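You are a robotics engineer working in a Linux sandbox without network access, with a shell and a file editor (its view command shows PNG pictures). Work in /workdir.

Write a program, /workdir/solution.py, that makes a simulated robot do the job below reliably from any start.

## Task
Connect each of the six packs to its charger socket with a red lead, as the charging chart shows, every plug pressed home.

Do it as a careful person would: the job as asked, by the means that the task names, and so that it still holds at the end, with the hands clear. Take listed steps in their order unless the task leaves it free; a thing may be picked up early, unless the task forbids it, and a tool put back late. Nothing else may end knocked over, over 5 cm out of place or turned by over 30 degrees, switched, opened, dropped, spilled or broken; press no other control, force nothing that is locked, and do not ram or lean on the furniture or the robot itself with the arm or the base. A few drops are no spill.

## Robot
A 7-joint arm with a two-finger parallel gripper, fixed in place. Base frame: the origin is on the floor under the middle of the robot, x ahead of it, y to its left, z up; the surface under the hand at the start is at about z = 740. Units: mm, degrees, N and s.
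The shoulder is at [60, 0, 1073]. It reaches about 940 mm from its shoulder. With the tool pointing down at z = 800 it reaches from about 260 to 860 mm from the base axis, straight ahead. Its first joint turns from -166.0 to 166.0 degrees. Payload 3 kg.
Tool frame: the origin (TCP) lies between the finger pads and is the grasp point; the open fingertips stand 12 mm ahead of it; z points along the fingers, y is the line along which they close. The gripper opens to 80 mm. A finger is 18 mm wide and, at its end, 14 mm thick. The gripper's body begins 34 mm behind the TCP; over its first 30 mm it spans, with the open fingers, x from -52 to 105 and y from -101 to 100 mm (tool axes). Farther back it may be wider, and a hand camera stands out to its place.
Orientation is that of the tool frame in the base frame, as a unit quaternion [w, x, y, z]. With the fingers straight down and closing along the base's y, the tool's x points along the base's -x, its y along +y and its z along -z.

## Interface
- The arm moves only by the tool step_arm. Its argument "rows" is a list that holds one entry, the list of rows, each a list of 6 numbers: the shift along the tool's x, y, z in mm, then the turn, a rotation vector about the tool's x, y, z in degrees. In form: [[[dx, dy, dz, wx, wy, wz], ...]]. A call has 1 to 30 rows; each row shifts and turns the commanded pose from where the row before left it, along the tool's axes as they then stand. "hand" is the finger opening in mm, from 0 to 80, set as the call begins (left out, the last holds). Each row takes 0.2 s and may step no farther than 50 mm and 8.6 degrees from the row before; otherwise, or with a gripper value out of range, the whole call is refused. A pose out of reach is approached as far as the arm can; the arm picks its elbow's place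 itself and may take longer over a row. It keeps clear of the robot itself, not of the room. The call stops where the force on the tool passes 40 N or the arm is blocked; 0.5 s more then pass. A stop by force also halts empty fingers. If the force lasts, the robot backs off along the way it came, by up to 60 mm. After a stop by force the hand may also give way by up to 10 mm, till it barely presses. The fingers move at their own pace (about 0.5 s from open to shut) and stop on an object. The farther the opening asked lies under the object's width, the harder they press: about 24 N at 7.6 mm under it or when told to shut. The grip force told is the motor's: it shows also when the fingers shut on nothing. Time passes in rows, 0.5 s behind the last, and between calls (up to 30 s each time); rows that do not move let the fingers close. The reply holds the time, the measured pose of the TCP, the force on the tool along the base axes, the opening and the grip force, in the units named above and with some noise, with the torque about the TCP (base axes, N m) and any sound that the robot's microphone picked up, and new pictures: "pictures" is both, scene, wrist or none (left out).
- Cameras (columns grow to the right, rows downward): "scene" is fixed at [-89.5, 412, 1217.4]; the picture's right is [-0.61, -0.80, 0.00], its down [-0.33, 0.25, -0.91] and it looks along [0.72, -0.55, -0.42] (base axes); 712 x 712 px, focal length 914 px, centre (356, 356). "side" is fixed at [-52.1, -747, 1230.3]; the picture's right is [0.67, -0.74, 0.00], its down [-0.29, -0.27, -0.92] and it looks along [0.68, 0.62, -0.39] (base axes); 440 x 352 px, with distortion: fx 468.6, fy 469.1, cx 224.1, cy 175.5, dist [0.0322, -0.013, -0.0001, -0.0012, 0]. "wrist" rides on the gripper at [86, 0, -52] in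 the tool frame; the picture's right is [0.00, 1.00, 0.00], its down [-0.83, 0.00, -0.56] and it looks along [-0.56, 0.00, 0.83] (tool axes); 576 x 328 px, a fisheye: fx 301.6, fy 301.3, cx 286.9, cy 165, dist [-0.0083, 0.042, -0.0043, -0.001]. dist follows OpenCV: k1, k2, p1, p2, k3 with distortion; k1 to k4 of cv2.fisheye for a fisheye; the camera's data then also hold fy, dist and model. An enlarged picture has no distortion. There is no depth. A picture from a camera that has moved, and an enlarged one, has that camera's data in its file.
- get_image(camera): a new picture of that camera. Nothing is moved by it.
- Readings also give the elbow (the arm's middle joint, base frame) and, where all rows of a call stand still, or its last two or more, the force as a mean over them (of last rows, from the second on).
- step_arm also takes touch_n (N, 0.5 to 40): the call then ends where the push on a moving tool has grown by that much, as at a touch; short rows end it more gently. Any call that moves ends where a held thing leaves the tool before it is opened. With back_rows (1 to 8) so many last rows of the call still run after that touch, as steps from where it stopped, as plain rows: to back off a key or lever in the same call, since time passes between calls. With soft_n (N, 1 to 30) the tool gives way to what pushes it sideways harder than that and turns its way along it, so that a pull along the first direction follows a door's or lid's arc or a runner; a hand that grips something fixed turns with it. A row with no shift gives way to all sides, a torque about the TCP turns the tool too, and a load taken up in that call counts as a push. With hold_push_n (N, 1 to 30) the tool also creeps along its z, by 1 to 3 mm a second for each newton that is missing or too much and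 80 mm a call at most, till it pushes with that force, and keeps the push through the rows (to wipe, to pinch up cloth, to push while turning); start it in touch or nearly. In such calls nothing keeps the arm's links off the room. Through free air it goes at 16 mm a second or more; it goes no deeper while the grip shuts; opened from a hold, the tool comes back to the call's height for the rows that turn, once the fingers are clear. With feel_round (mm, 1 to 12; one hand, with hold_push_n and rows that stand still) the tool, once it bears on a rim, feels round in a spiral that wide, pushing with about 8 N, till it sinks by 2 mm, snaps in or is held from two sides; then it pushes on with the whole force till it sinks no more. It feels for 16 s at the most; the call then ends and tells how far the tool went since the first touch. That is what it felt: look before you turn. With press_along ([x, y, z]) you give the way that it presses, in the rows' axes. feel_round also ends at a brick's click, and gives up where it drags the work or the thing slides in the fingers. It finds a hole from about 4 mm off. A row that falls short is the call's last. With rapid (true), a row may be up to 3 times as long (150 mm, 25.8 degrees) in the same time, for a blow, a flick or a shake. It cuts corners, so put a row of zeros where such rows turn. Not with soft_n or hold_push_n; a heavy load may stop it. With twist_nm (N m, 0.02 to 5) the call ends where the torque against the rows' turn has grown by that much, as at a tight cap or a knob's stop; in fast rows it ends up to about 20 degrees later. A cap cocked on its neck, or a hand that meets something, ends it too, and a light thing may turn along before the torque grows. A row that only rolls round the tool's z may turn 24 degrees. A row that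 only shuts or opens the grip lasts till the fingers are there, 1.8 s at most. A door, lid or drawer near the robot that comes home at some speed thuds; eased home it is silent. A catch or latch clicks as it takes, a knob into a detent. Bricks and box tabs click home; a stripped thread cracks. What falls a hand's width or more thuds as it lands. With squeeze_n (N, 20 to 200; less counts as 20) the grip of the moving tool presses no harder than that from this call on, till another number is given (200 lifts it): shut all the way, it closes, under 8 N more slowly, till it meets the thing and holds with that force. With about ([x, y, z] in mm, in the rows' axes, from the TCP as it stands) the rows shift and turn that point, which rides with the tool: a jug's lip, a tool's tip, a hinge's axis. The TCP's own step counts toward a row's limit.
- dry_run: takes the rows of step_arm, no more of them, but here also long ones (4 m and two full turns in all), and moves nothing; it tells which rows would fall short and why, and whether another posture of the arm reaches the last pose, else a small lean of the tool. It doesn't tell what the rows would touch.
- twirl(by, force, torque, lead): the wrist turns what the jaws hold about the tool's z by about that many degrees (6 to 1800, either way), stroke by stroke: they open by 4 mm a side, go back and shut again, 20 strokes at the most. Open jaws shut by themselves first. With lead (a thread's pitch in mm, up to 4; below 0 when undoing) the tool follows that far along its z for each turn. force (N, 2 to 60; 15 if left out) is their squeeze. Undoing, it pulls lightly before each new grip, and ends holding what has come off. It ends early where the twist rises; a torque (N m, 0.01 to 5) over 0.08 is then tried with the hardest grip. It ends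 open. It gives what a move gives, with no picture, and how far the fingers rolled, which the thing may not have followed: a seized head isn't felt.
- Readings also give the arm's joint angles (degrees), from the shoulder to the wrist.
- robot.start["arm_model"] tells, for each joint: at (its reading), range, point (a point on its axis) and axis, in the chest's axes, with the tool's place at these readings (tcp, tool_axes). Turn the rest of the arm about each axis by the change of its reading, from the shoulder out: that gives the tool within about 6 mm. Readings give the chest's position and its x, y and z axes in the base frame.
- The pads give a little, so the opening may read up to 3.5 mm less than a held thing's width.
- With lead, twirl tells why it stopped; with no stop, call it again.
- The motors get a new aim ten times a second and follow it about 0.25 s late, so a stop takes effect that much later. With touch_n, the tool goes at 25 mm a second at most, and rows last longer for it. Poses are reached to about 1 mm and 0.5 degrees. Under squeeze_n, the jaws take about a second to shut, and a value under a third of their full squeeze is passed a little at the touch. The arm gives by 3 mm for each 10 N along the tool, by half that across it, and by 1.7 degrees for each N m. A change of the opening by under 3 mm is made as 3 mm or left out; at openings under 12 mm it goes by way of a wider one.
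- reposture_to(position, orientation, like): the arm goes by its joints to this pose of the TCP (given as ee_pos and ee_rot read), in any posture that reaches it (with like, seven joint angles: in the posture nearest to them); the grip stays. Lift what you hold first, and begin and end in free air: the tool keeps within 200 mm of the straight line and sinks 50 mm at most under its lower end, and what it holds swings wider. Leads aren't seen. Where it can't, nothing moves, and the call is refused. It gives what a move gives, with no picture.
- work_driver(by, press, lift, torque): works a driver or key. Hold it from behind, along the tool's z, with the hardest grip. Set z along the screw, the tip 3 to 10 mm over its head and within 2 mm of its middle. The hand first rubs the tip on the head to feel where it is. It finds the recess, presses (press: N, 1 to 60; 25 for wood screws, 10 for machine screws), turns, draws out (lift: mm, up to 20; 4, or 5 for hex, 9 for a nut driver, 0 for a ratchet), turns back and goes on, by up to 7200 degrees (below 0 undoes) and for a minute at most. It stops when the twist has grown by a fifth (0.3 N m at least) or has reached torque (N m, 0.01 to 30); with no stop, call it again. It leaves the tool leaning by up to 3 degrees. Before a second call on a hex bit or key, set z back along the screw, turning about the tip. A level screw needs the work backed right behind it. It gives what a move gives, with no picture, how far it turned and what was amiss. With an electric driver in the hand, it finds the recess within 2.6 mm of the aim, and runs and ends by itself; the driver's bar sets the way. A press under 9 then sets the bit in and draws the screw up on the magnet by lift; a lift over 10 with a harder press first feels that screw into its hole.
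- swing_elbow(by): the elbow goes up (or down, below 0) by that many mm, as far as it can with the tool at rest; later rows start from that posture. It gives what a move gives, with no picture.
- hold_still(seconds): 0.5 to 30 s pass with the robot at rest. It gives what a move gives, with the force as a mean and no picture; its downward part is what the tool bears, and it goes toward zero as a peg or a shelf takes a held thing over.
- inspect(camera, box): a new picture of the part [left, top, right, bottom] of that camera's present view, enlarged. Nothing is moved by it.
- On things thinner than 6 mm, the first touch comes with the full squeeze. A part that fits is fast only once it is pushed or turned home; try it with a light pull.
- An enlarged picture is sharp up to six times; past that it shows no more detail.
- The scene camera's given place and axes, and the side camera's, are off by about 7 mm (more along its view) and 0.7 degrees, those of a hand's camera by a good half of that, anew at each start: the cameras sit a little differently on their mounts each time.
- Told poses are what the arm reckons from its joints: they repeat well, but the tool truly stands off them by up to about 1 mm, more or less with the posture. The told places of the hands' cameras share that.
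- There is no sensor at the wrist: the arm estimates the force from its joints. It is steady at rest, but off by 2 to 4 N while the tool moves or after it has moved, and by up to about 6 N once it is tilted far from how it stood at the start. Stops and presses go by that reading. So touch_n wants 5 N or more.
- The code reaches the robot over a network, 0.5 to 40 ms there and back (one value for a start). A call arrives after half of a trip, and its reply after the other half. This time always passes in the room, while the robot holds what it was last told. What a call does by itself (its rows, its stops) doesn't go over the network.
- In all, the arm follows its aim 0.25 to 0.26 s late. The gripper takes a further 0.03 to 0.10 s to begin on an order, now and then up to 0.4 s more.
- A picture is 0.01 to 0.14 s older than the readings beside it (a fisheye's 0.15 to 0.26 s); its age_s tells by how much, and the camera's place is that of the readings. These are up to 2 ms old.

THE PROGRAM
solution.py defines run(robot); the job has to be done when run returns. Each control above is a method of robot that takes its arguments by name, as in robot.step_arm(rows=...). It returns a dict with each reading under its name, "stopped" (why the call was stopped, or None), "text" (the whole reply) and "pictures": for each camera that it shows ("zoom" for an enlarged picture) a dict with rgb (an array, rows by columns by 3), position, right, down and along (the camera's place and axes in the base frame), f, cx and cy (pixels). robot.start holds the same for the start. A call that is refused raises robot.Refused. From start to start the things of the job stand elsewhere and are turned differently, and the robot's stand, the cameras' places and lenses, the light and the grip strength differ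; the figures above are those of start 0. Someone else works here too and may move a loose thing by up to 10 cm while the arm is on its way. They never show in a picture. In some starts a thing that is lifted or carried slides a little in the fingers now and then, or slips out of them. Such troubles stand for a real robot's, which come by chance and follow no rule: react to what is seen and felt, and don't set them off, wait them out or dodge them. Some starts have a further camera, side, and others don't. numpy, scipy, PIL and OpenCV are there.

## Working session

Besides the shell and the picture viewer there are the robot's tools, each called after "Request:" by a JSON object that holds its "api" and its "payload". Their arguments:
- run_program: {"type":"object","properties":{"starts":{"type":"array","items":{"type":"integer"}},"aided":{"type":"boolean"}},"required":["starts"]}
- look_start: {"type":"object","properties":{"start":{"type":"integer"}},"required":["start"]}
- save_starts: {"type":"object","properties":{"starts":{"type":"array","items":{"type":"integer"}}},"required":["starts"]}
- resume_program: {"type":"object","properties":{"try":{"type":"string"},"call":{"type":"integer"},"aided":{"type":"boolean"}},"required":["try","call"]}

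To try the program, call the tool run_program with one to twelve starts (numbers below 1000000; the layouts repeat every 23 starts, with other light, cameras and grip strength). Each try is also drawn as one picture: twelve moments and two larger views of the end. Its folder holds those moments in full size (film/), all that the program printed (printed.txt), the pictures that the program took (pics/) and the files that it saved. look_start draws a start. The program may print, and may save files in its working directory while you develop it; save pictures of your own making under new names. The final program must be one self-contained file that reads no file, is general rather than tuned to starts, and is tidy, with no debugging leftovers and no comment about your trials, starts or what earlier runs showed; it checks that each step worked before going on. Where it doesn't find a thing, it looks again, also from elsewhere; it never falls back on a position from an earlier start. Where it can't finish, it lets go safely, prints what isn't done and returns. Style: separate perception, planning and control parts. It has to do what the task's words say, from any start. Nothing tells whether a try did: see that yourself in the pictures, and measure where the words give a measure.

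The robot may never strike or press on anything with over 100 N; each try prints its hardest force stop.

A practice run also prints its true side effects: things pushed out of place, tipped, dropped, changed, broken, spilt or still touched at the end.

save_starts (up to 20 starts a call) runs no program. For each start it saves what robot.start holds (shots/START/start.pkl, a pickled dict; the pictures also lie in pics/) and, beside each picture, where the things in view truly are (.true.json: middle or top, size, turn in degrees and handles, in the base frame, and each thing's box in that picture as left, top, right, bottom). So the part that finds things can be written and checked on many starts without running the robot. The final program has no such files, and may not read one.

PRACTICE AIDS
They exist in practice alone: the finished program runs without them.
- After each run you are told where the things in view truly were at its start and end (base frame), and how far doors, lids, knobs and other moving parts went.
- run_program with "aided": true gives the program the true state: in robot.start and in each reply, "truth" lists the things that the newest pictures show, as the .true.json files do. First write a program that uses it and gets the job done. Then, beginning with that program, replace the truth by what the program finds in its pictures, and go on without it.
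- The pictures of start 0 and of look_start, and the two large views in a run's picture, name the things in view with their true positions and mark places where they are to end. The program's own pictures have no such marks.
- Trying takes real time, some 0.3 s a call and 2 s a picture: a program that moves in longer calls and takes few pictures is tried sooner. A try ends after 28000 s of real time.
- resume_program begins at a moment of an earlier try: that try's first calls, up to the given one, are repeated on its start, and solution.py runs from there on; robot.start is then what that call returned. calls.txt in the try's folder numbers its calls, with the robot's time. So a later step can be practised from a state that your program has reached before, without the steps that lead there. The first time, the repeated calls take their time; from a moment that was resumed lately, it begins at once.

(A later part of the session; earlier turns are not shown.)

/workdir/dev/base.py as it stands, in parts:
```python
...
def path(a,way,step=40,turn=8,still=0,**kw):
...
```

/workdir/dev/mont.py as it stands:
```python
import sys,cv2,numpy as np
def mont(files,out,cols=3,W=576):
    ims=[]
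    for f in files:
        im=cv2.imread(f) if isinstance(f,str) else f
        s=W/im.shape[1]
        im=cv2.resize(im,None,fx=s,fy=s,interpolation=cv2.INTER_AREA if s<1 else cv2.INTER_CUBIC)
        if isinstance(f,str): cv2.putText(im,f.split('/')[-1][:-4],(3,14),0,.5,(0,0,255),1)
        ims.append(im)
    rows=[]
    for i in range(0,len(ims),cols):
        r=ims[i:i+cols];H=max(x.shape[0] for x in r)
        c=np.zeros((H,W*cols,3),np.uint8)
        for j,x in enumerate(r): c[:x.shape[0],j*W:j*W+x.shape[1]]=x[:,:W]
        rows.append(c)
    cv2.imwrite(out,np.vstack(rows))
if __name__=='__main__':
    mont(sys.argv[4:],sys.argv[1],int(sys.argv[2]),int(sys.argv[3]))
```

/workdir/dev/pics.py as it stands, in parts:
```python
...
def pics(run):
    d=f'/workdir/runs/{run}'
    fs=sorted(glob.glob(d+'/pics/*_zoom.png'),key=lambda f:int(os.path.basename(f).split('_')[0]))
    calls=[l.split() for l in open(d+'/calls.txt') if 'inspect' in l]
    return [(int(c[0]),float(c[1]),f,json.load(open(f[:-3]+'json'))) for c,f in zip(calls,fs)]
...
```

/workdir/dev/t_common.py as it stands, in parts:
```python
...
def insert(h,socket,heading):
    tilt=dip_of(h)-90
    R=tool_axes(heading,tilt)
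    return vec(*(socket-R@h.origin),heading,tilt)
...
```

View /workdir/runs/066_start296/film.png

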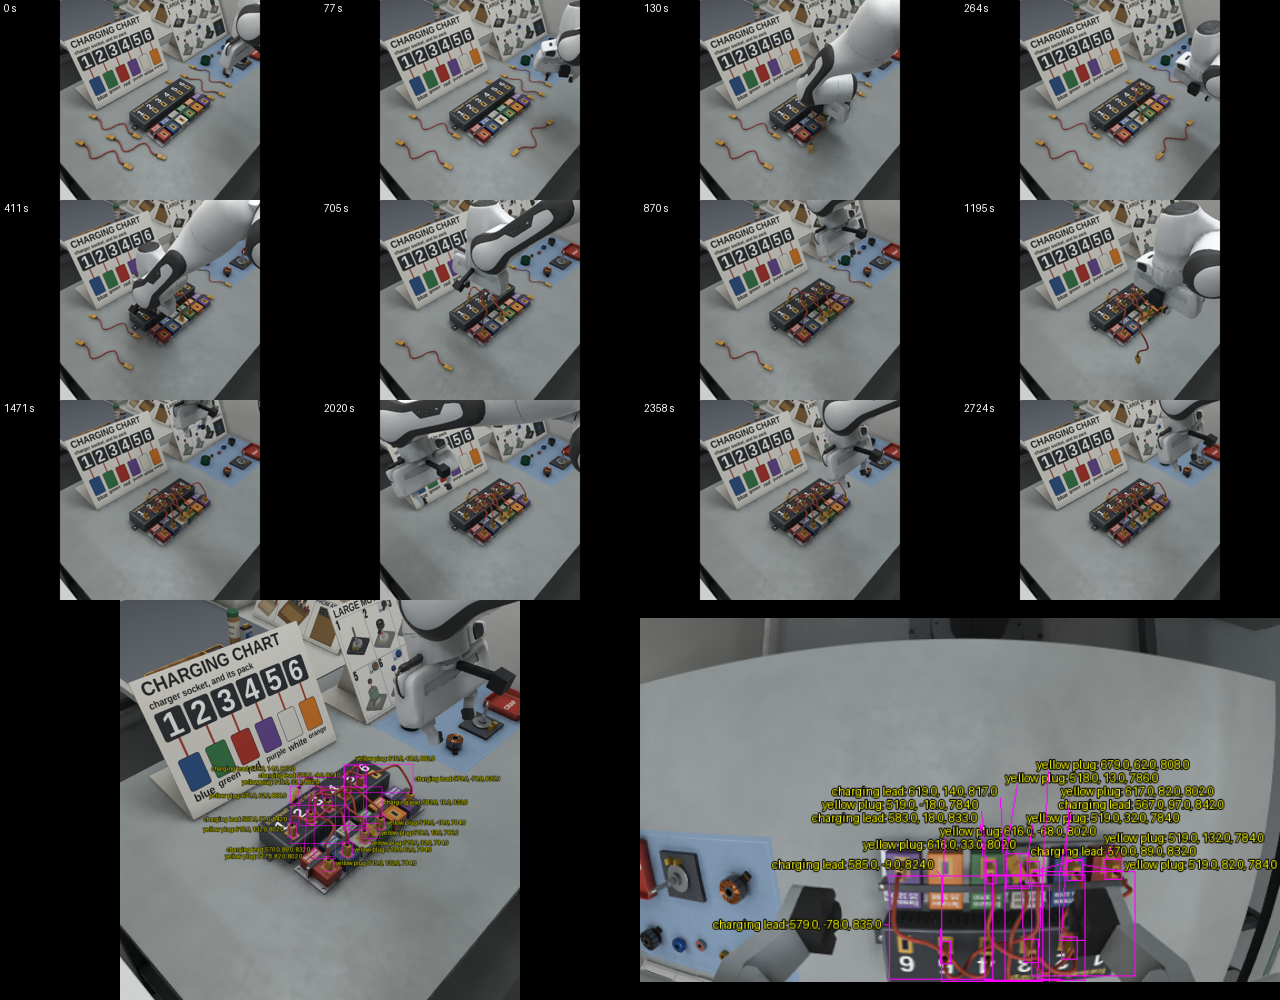

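```bash
cd /workdir && python3 dev/pics.py -m 4 380 066_start296:425,451,558,600,707,716,728,1474 && cp v/a.png v/b.png && python3 - <<'E'
import sys,cv2
sys.path.insert(0,'dev')
from pics import pics
from mont import mont
ims=[]
for s in (287,291,285,276,279):
    P=pics(f'066_start{s}')
    for n,t,f,j in (P[-6],P[-4],P[-3],P[-1]):
        im=cv2.imread(f);cv2.putText(im,f"{s} {t:.0f}",(3,28),0,1,(255,0,0),2);ims.append(im)
mont(ims,'v/c.png',4,330)
E
grep -n -i -E 'pop|thud|stopped' runs/066_start296/calls.txt | cut -c1-220 | head; head -c 400 runs/066_start296/calls.txt
```

```text
1 2.2 s step_arm
2 2.2 s inspect
3 3.8 s step_arm
4 3.8 s inspect
5 7.1 s step_arm
6 7.1 s inspect
7 9.2 s step_arm
8 9.2 s inspect
9 15.8 s step_arm
10 15.8 s inspect
11 18.1 s step_arm
12 18.1 s inspect
13 20.0 s step_arm
14 20.0 s inspect
15 21.5 s dry_run
16 26.0 s step_arm
17 26.0 s inspect
18 28.4 s step_arm
19 28.4 s inspect
20 29.1 s step_arm
21 30.6 s step_arm
22 30.7 s dry_run
23 32.0 s 
```

View /workdir/v/b.png

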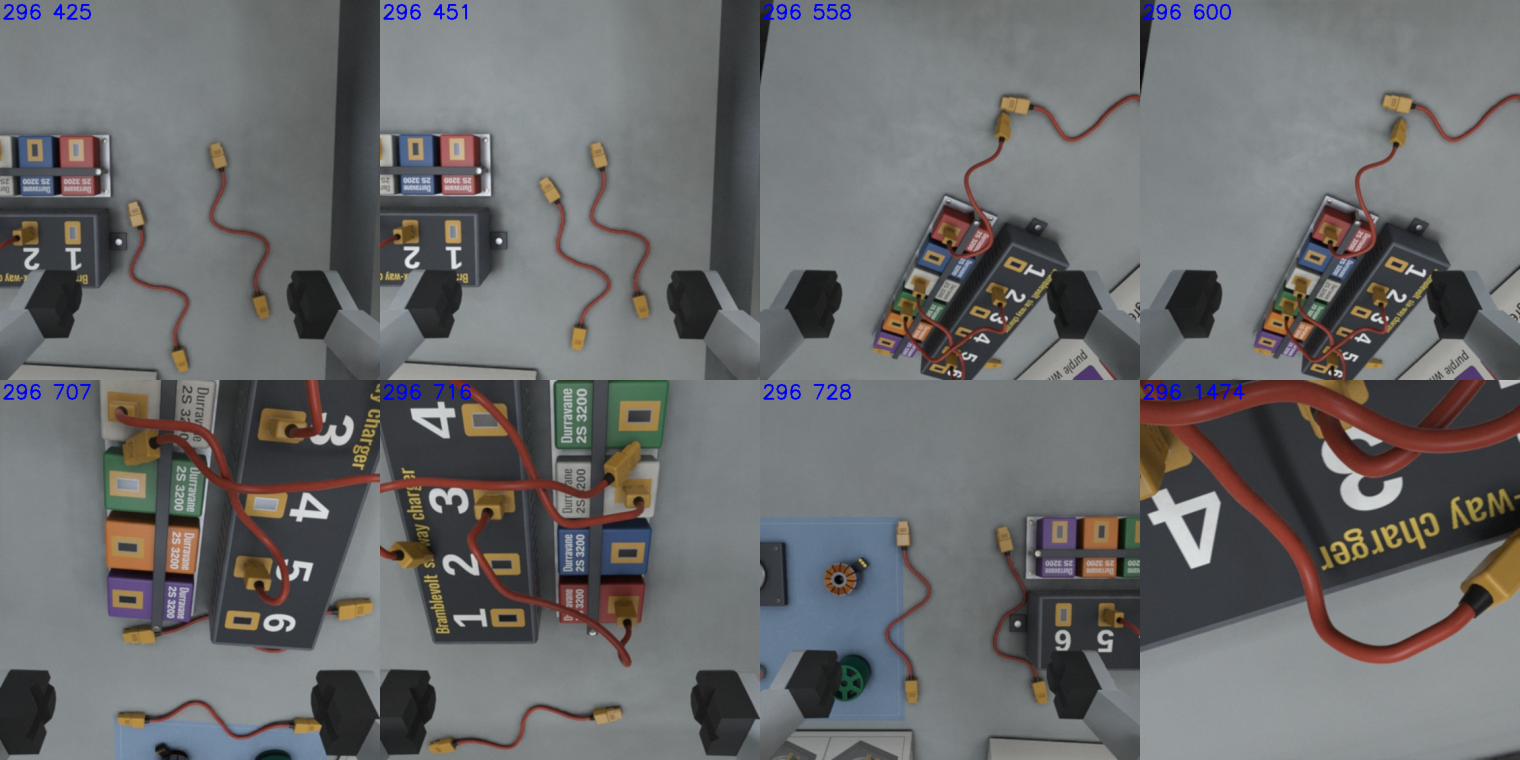

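View /workdir/v/c.png

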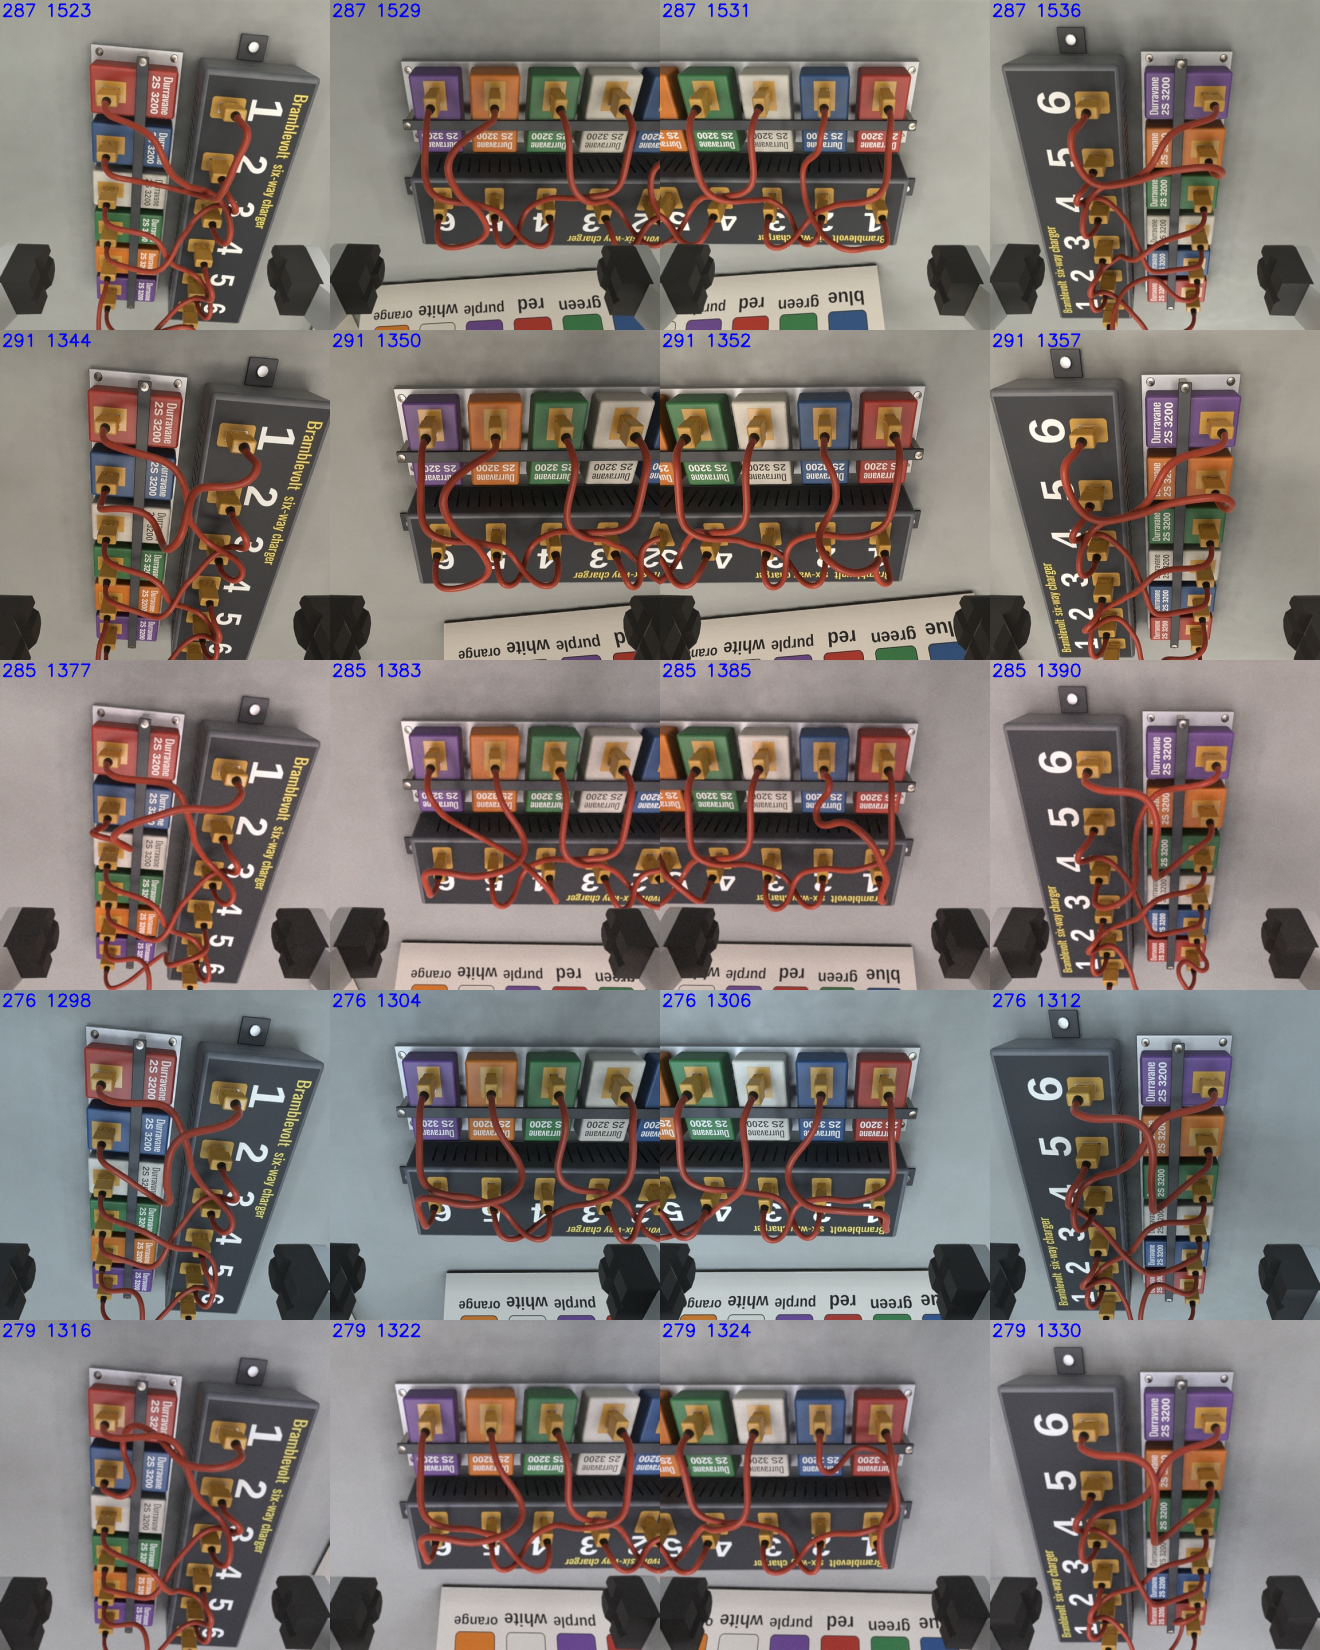

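```bash
cd /workdir && md5sum solution.py
```

```text
831589c3e5f23babee9d6bbcc31999d3  solution.py
```

Request:
{"api": "run_program", "payload": {"starts": [278,282,294,286,289,298]}}

```text
start 278: the program ran to its end; ended at 1427 s after 978 calls; force stops 1, the hardest at 40 N; side effects: none; picture: runs/067_start278/film.png
truly, at the start (base frame, mm): charging lead middle [659.0, 97.0, 743.0]; yellow plug middle [762.0, 89.0, 745.0], turned -95.0 degrees; yellow plug middle [557.0, 106.0, 745.0], turned -95.0 degrees; charging lead middle [676.0, 154.0, 743.0]; yellow plug middle [779.0, 152.0, 745.0], turned -91.0 degrees; yellow plug middle [573.0, 156.0, 745.0], turned -91.0 degrees; charging lead middle [538.0, 191.0, 743.0]; yellow plug middle [638.0, 166.0, 745.0], turned -104.0 degrees; yellow plug middle [438.0, 216.0, 745.0], turned -104.0 degrees; charging lead middle [675.0, -266.0, 747.0]; yellow plug middle [564.0, -281.0, 745.0], turned -76.0 degrees; charging lead middle [697.0, -323.0, 743.0]; yellow plug middle [799.0, -309.0, 745.0], turned -82.0 degrees; yellow plug middle [595.0, -338.0, 745.0], turned -82.0 degrees; charging lead middle [567.0, -390.0, 743.0]; yellow plug middle [669.0, -403.0, 745.0], turned -97.0 degrees
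truly, at the end (base frame, mm): charging lead middle [633.0, -112.0, 826.0]; yellow plug middle [666.0, -168.0, 802.0], turned 180.0 degrees; yellow plug middle [569.0, -68.0, 784.0], turned 1.0 degrees; charging lead middle [632.0, -11.0, 830.0]; yellow plug middle [666.0, -69.0, 802.0], turned -180.0 degrees; yellow plug middle [569.0, 32.0, 784.0], turned 1.0 degrees; charging lead middle [620.0, -3.0, 843.0]; yellow plug middle [569.0, -18.0, 784.0], turned 180.0 degrees; yellow plug middle [667.0, 32.0, 802.0], turned 179.0 degrees; charging lead middle [613.0, -182.0, 842.0]; yellow plug middle [569.0, -168.0, 784.0], turned 0.0 degrees; yellow plug middle [666.0, -218.0, 802.0], turned 0.0 degrees; charging lead middle [634.0, -78.0, 828.0]; yellow plug middle [569.0, -118.0, 784.0], turned 0.0 degrees; yellow plug middle [666.0, -18.0, 802.0], turned 180.0 degrees; charging lead middle [633.0, -182.0, 818.0]
Not yet: the arm was stopped on its way (it fell short).
Pack 1 from the left, charger socket 3: connected.
Pack 2 from the left, charger socket 1: connected.
Pack 3 from the left, charger socket 5: connected.
Pack 4 from the left, charger socket 2: connected.
Pack 5 from the left, charger socket 6: connected.
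Pack 6 from the left, charger socket 4: connected.

start 282: the program ran to its end; ended at 1251 s after 843 calls; force stops 0; side effects: none; picture: runs/067_start282/film.png
truly, at the start (base frame, mm): charging lead middle [592.0, 192.0, 743.0]; yellow plug middle [691.0, 178.0, 745.0], turned -94.0 degrees; yellow plug middle [485.0, 192.0, 745.0], turned -94.0 degrees; charging lead middle [599.0, 235.0, 743.0]; yellow plug middle [702.0, 242.0, 745.0], turned -86.0 degrees; yellow plug middle [497.0, 228.0, 745.0], turned -86.0 degrees; charging lead middle [713.0, 334.0, 743.0]; yellow plug middle [814.0, 354.0, 745.0], turned -79.0 degrees; yellow plug middle [612.0, 314.0, 745.0], turned -79.0 degrees; charging lead middle [562.0, -214.0, 744.0]; yellow plug middle [665.0, -230.0, 749.0], turned -102.0 degrees; yellow plug middle [459.0, -208.0, 745.0], turned -92.0 degrees; charging lead middle [624.0, -232.0, 744.0]; yellow plug middle [727.0, -217.0, 745.0], turned -83.0 degrees; yellow plug middle [520.0, -245.0, 746.0], turned -84.0 degrees; charging lead middle [616.0, -324.0, 743.0]
truly, at the end (base frame, mm): charging lead middle [582.0, -13.0, 825.0]; yellow plug middle [616.0, -68.0, 802.0], turned -180.0 degrees; yellow plug middle [519.0, 32.0, 784.0], turned 1.0 degrees; charging lead middle [580.0, 92.0, 835.0]; yellow plug middle [616.0, 32.0, 802.0], turned -180.0 degrees; yellow plug middle [519.0, 132.0, 784.0], turned 1.0 degrees; charging lead middle [568.0, -91.0, 842.0]; yellow plug middle [519.0, -68.0, 784.0], turned 0.0 degrees; yellow plug middle [616.0, -119.0, 802.0], turned 0.0 degrees; charging lead middle [583.0, 23.0, 827.0]; yellow plug middle [519.0, -18.0, 784.0], turned -1.0 degrees; yellow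 plug middle [616.0, 81.0, 802.0], turned 180.0 degrees; charging lead middle [567.0, 96.0, 845.0]; yellow plug middle [617.0, 132.0, 802.0], turned 180.0 degrees; yellow plug middle [519.0, 82.0, 784.0], turned 179.0 degrees; charging lead middle [580.0, -78.0, 834.0]
Pack 1 from the left, charger socket 3: connected.
Pack 2 from the left, charger socket 1: connected.
Pack 3 from the left, charger socket 5: connected.
Pack 4 from the left, charger socket 2: connected.
Pack 5 from the left, charger socket 6: connected.
Pack 6 from the left, charger socket 4: connected.

start 294: the program ran to its end; ended at 1333 s after 909 calls; force stops 0; side effects: none; picture: runs/067_start294/film.png
truly, at the start (base frame, mm): charging lead middle [617.0, 194.0, 743.0]; yellow plug middle [719.0, 194.0, 745.0], turned -88.0 degrees; yellow plug middle [513.0, 188.0, 745.0], turned -88.0 degrees; charging lead middle [617.0, 235.0, 743.0]; yellow plug middle [720.0, 231.0, 745.0], turned -92.0 degrees; yellow plug middle [514.0, 238.0, 745.0], turned -92.0 degrees; charging lead middle [609.0, 323.0, 743.0]; yellow plug middle [709.0, 348.0, 745.0], turned -76.0 degrees; yellow plug middle [509.0, 298.0, 745.0], turned -76.0 degrees; charging lead middle [587.0, -194.0, 747.0]; yellow plug middle [685.0, -182.0, 745.0], turned -90.0 degrees; yellow plug middle [479.0, -181.0, 745.0], turned -90.0 degrees; charging lead middle [642.0, -220.0, 743.0]; yellow plug middle [744.0, -204.0, 745.0], turned -81.0 degrees; yellow plug middle [538.0, -231.0, 745.0], turned -86.0 degrees; charging lead middle [570.0, -286.0, 743.0]
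truly, at the end (base frame, mm): charging lead middle [579.0, 94.0, 836.0]; yellow plug middle [519.0, 132.0, 784.0], turned -179.0 degrees; yellow plug middle [617.0, 32.0, 802.0], turned 1.0 degrees; charging lead middle [583.0, -8.0, 828.0]; yellow plug middle [616.0, -68.0, 802.0], turned -179.0 degrees; yellow plug middle [519.0, 32.0, 784.0], turned 1.0 degrees; charging lead middle [567.0, 98.0, 843.0]; yellow plug middle [616.0, 132.0, 802.0], turned 0.0 degrees; yellow plug middle [519.0, 82.0, 784.0], turned 0.0 degrees; charging lead middle [583.0, 20.0, 824.0]; yellow plug middle [519.0, -18.0, 784.0], turned 0.0 degrees; yellow plug middle [617.0, 81.0, 802.0], turned -180.0 degrees; charging lead middle [566.0, -82.0, 844.0]; yellow plug middle [519.0, -68.0, 784.0], turned 0.0 degrees; yellow plug middle [617.0, -118.0, 802.0], turned 0.0 degrees; charging lead middle [580.0, -78.0, 834.0]
Pack 1 from the left, charger socket 3: connected.
Pack 2 from the left, charger socket 1: connected.
Pack 3 from the left, charger socket 5: connected.
Pack 4 from the left, charger socket 2: connected.
Pack 5 from the left, charger socket 6: connected.
Pack 6 from the left, charger socket 4: connected.

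start 286: the program ran to its end; ended at 1338 s after 899 calls; force stops 0; side effects: none; picture: runs/067_start286/film.png
truly, at the start (base frame, mm): charging lead middle [380.0, 453.0, 746.0]; yellow plug middle [457.0, 522.0, 745.0], turned -48.0 degrees; yellow plug middle [304.0, 384.0, 745.0], turned -48.0 degrees; charging lead middle [457.0, 507.0, 750.0]; yellow plug middle [537.0, 565.0, 745.0], turned -46.0 degrees; yellow plug middle [388.0, 423.0, 745.0], turned -46.0 degrees; charging lead middle [338.0, 563.0, 743.0]; yellow plug middle [392.0, 651.0, 745.0], turned -31.0 degrees; yellow plug middle [285.0, 475.0, 745.0], turned -31.0 degrees; charging lead middle [738.0, 259.0, 744.0]; yellow plug middle [820.0, 328.0, 745.0], turned -49.0 degrees; yellow plug middle [664.0, 193.0, 745.0], turned -49.0 degrees; charging lead middle [743.0, 196.0, 743.0]; yellow plug middle [819.0, 266.0, 745.0], turned -47.0 degrees; yellow plug middle [667.0, 127.0, 745.0], turned -47.0 degrees; charging lead middle [687.0, 111.0, 747.0]
truly, at the end (base frame, mm): charging lead middle [561.0, 334.0, 827.0]; yellow plug middle [625.0, 317.0, 802.0], turned -135.0 degrees; yellow plug middle [486.0, 319.0, 784.0], turned 46.0 degrees; charging lead middle [476.0, 388.0, 834.0]; yellow plug middle [415.0, 390.0, 784.0], turned -134.0 degrees; yellow plug middle [554.0, 388.0, 802.0], turned 43.0 degrees; charging lead middle [467.0, 405.0, 848.0]; yellow plug middle [484.0, 459.0, 802.0], turned 46.0 degrees; yellow plug middle [451.0, 354.0, 784.0], turned 46.0 degrees; charging lead middle [609.0, 273.0, 842.0]; yellow plug middle [557.0, 249.0, 784.0], turned 45.0 degrees; yellow plug middle [661.0, 282.0, 802.0], turned 45.0 degrees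; charging lead middle [606.0, 285.0, 833.0]; yellow plug middle [592.0, 213.0, 784.0], turned 44.0 degrees; yellow plug middle [590.0, 352.0, 802.0], turned -135.0 degrees; charging lead middle [535.0, 359.0, 831.0]
Pack 1 from the left, charger socket 3: connected.
Pack 2 from the left, charger socket 1: connected.
Pack 3 from the left, charger socket 5: connected.
Pack 4 from the left, charger socket 2: connected.
Pack 5 from the left, charger socket 6: connected.
Pack 6 from the left, charger socket 4: connected.

start 289: the program ran to its end; ended at 1362 s after 912 calls; force stops 1, the hardest at 40 N; side effects: none; picture: runs/067_start289/film.png
truly, at the start (base frame, mm): charging lead middle [330.0, 555.0, 743.0]; yellow plug middle [401.0, 630.0, 745.0], turned -44.0 degrees; yellow plug middle [260.0, 481.0, 745.0], turned -44.0 degrees; charging lead middle [327.0, 681.0, 757.0]; yellow plug middle [426.0, 711.0, 745.0], turned -71.0 degrees; yellow plug middle [228.0, 648.0, 746.0], turned -73.0 degrees; charging lead middle [252.0, 650.0, 743.0]; yellow plug middle [340.0, 704.0, 745.0], turned -58.0 degrees; yellow plug middle [164.0, 596.0, 745.0], turned -58.0 degrees; charging lead middle [615.0, 233.0, 745.0]; yellow plug middle [673.0, 319.0, 746.0], turned -33.0 degrees; yellow plug middle [555.0, 149.0, 745.0], turned -37.0 degrees; charging lead middle [665.0, 260.0, 745.0]; yellow plug middle [734.0, 339.0, 745.0], turned -44.0 degrees; yellow plug middle [603.0, 178.0, 746.0], turned -36.0 degrees; charging lead middle [748.0, 242.0, 743.0]
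truly, at the end (base frame, mm): charging lead middle [491.0, 403.0, 825.0]; yellow plug middle [555.0, 388.0, 802.0], turned -134.0 degrees; yellow plug middle [415.0, 390.0, 784.0], turned 46.0 degrees; charging lead middle [404.0, 469.0, 847.0]; yellow plug middle [380.0, 425.0, 784.0], turned -135.0 degrees; yellow plug middle [413.0, 529.0, 802.0], turned -135.0 degrees; charging lead middle [535.0, 340.0, 841.0]; yellow plug middle [590.0, 353.0, 802.0], turned -134.0 degrees; yellow plug middle [486.0, 319.0, 784.0], turned -135.0 degrees; charging lead middle [466.0, 431.0, 825.0]; yellow plug middle [450.0, 355.0, 784.0], turned 44.0 degrees; yellow plug middle [449.0, 493.0, 802.0], turned -136.0 degrees; charging lead middle [418.0, 474.0, 834.0]; yellow plug middle [484.0, 459.0, 802.0], turned 46.0 degrees; yellow plug middle [345.0, 460.0, 784.0], turned -134.0 degrees; charging lead middle [535.0, 355.0, 833.0]
Pack 1 from the left, charger socket 3: connected.
Pack 2 from the left, charger socket 1: connected.
Pack 3 from the left, charger socket 5: connected.
Pack 4 from the left, charger socket 2: connected.
Pack 5 from the left, charger socket 6: connected.
Pack 6 from the left, charger socket 4: connected.

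start 298: the program ran to its end; ended at 1280 s after 870 calls; force stops 0; side effects: none; picture: runs/067_start298/film.png
truly, at the start (base frame, mm): charging lead middle [660.0, -5.0, 743.0]; yellow plug middle [760.0, -10.0, 745.0], turned -89.0 degrees; yellow plug middle [554.0, -15.0, 745.0], turned -89.0 degrees; charging lead middle [670.0, 48.0, 743.0]; yellow plug middle [773.0, 52.0, 745.0], turned -88.0 degrees; yellow plug middle [567.0, 45.0, 745.0], turned -88.0 degrees; charging lead middle [694.0, 135.0, 743.0]; yellow plug middle [797.0, 135.0, 745.0], turned -90.0 degrees; yellow plug middle [591.0, 136.0, 745.0], turned -90.0 degrees; charging lead middle [606.0, -394.0, 745.0]; yellow plug middle [705.0, -402.0, 745.0], turned -91.0 degrees; yellow plug middle [504.0, -375.0, 745.0], turned -102.0 degrees; charging lead middle [634.0, -441.0, 745.0]; yellow plug middle [737.0, -435.0, 746.0], turned -87.0 degrees; yellow plug middle [530.0, -448.0, 745.0], turned -88.0 degrees; charging lead middle [687.0, -462.0, 745.0]
truly, at the end (base frame, mm): charging lead middle [637.0, -204.0, 831.0]; yellow plug middle [569.0, -168.0, 784.0], turned -180.0 degrees; yellow plug middle [667.0, -267.0, 802.0], turned 0.0 degrees; charging lead middle [633.0, -109.0, 829.0]; yellow plug middle [667.0, -168.0, 802.0], turned -180.0 degrees; yellow plug middle [569.0, -68.0, 784.0], turned 0.0 degrees; charging lead middle [618.0, -290.0, 841.0]; yellow plug middle [569.0, -268.0, 784.0], turned 0.0 degrees; yellow plug middle [666.0, -318.0, 802.0], turned 0.0 degrees; charging lead middle [632.0, -177.0, 828.0]; yellow plug middle [666.0, -118.0, 802.0], turned -1.0 degrees; yellow plug middle [569.0, -218.0, 784.0], turned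 179.0 degrees; charging lead middle [631.0, -278.0, 833.0]; yellow plug middle [569.0, -318.0, 784.0], turned 0.0 degrees; yellow plug middle [666.0, -218.0, 802.0], turned 180.0 degrees; charging lead middle [622.0, -106.0, 840.0]
Pack 1 from the left, charger socket 3: connected.
Pack 2 from the left, charger socket 1: connected.
Pack 3 from the left, charger socket 5: connected.
Pack 4 from the left, charger socket 2: connected.
Pack 5 from the left, charger socket 6: connected.
Pack 6 from the left, charger socket 4: connected.
```

```bash
cd /workdir && python3 - <<'E'
import sys,cv2
sys.path.insert(0,'dev')
from pics import pics
from mont import mont
ims=[]
for s in (278,282,294,286,289,298):
    P=pics(f'067_start{s}')
    for n,t,f,j in (P[-6],P[-4],P[-3],P[-1]):
        im=cv2.imread(f);cv2.putText(im,f"{s} {t:.0f}",(3,28),0,1,(255,0,0),2);ims.append(im)
mont(ims[:12],'v/c.png',4,380);mont(ims[12:],'v/d.png',4,380)
E
md5sum solution.py /tmp/solution_066.py
```

```text
831589c3e5f23babee9d6bbcc31999d3  solution.py
831589c3e5f23babee9d6bbcc31999d3  /tmp/solution_066.py
```

View /workdir/v/c.png

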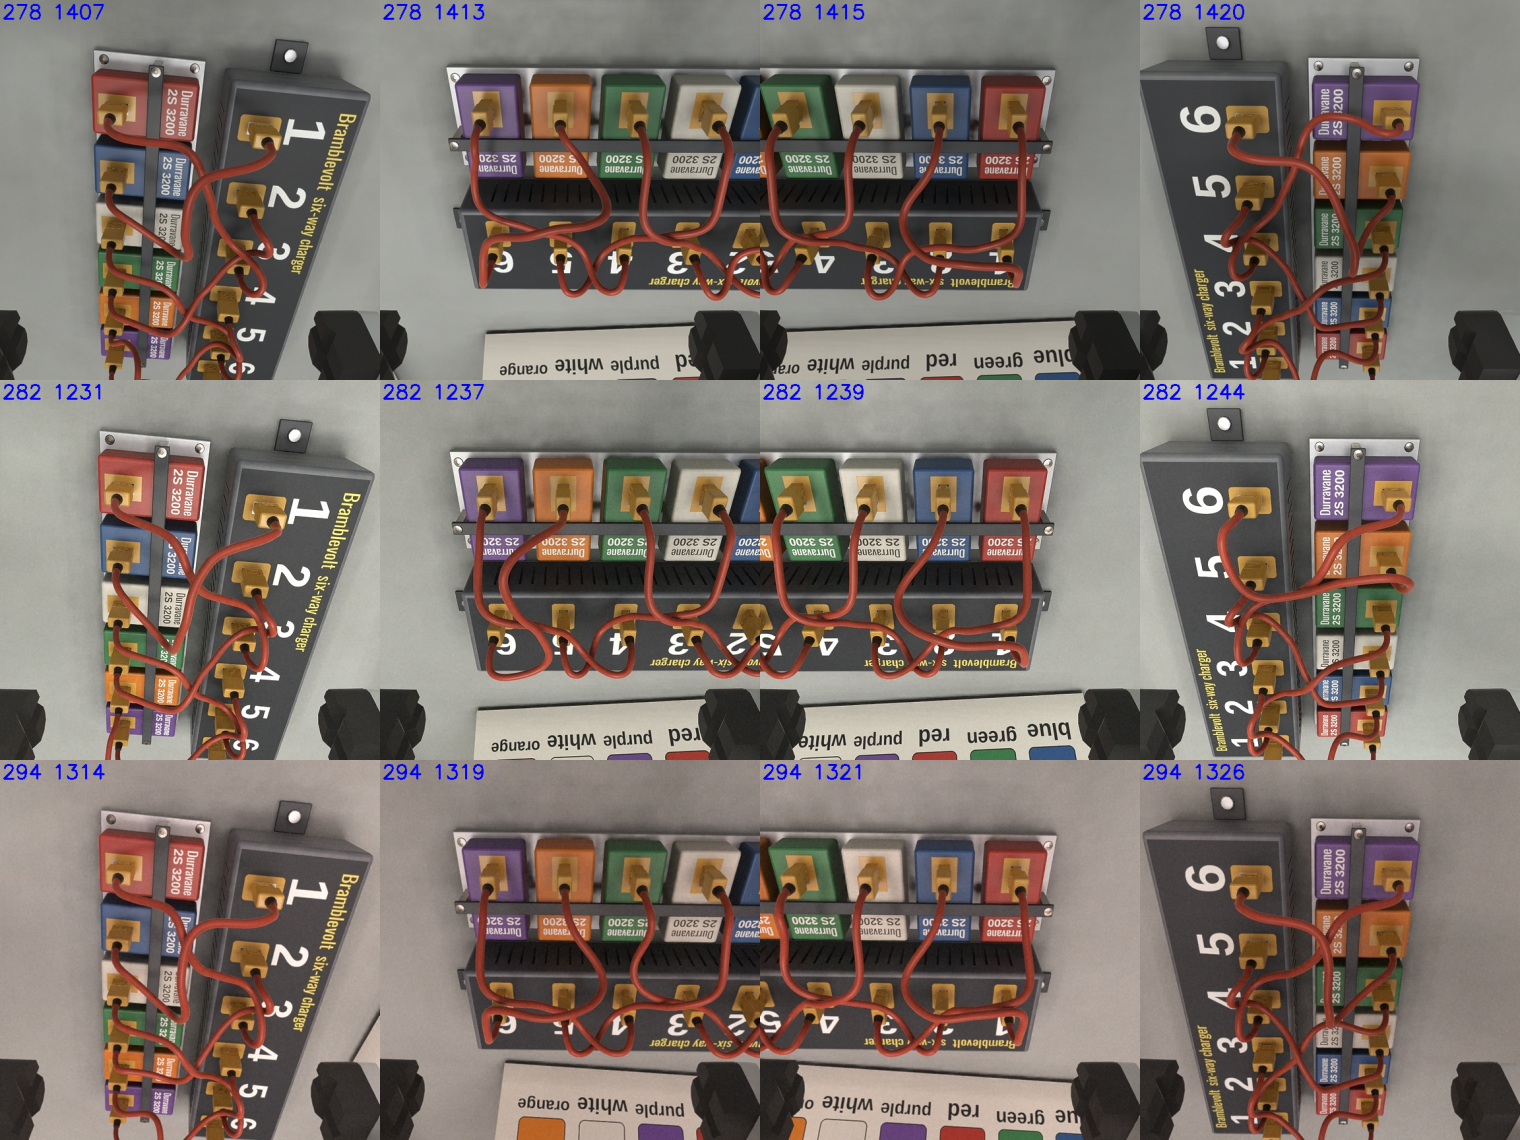

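View /workdir/v/d.png

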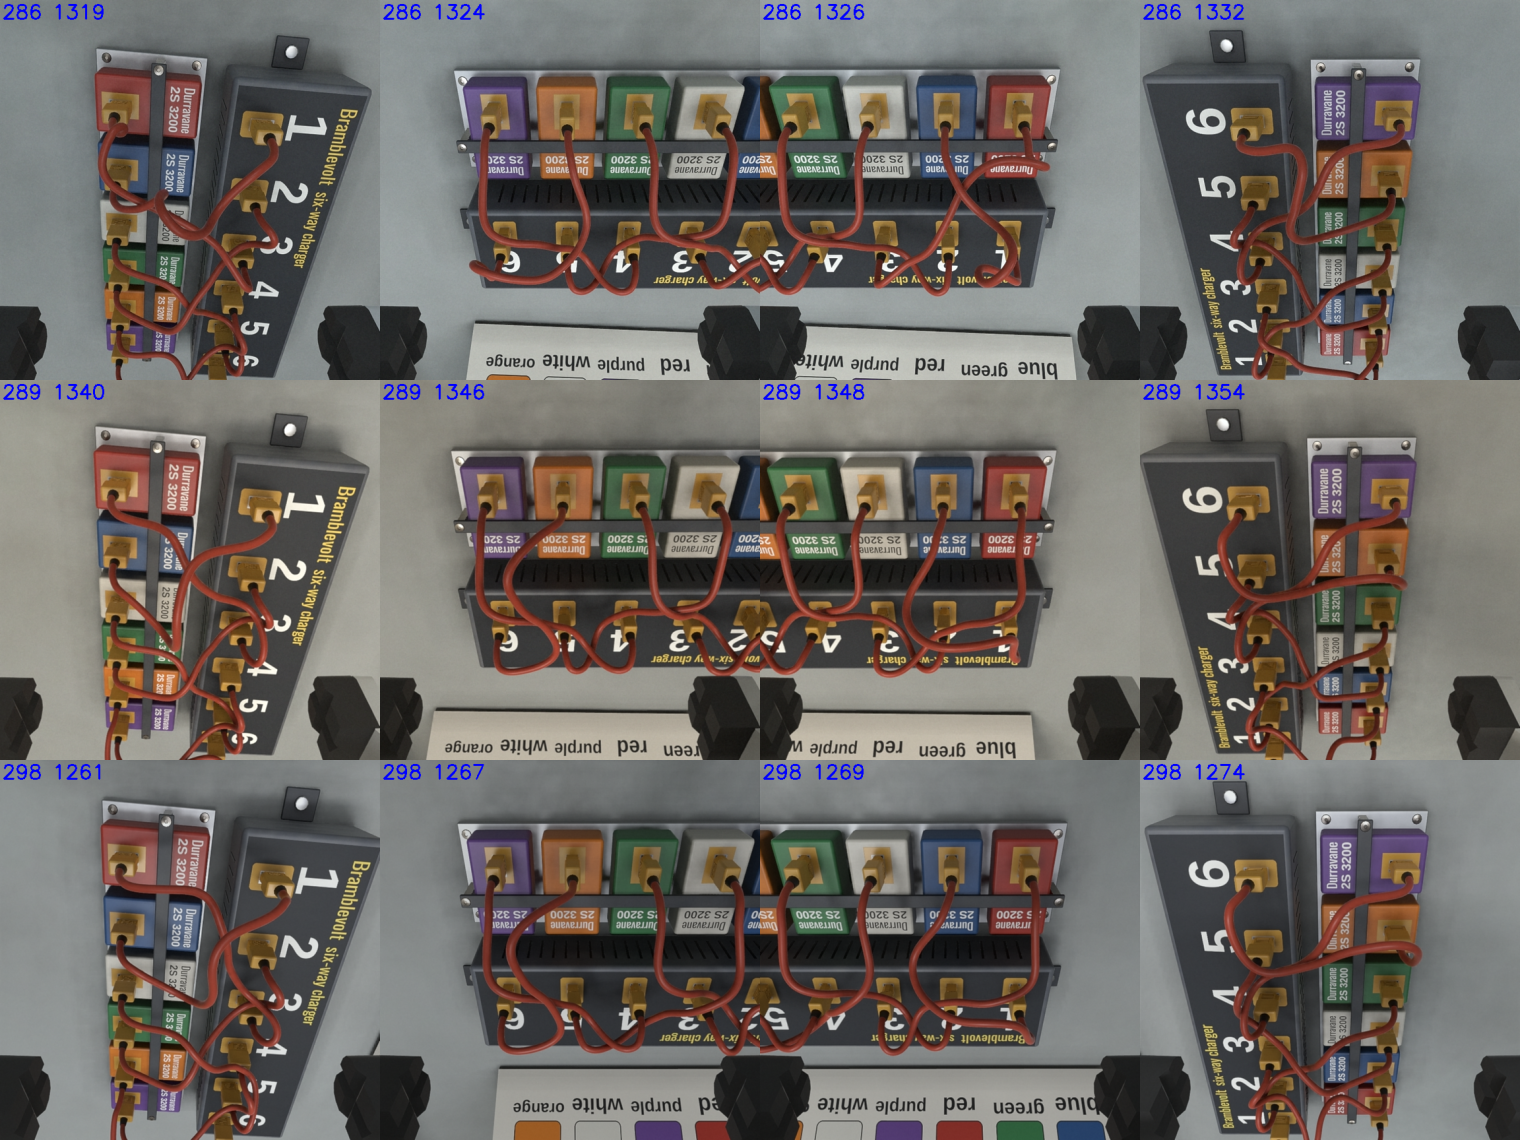

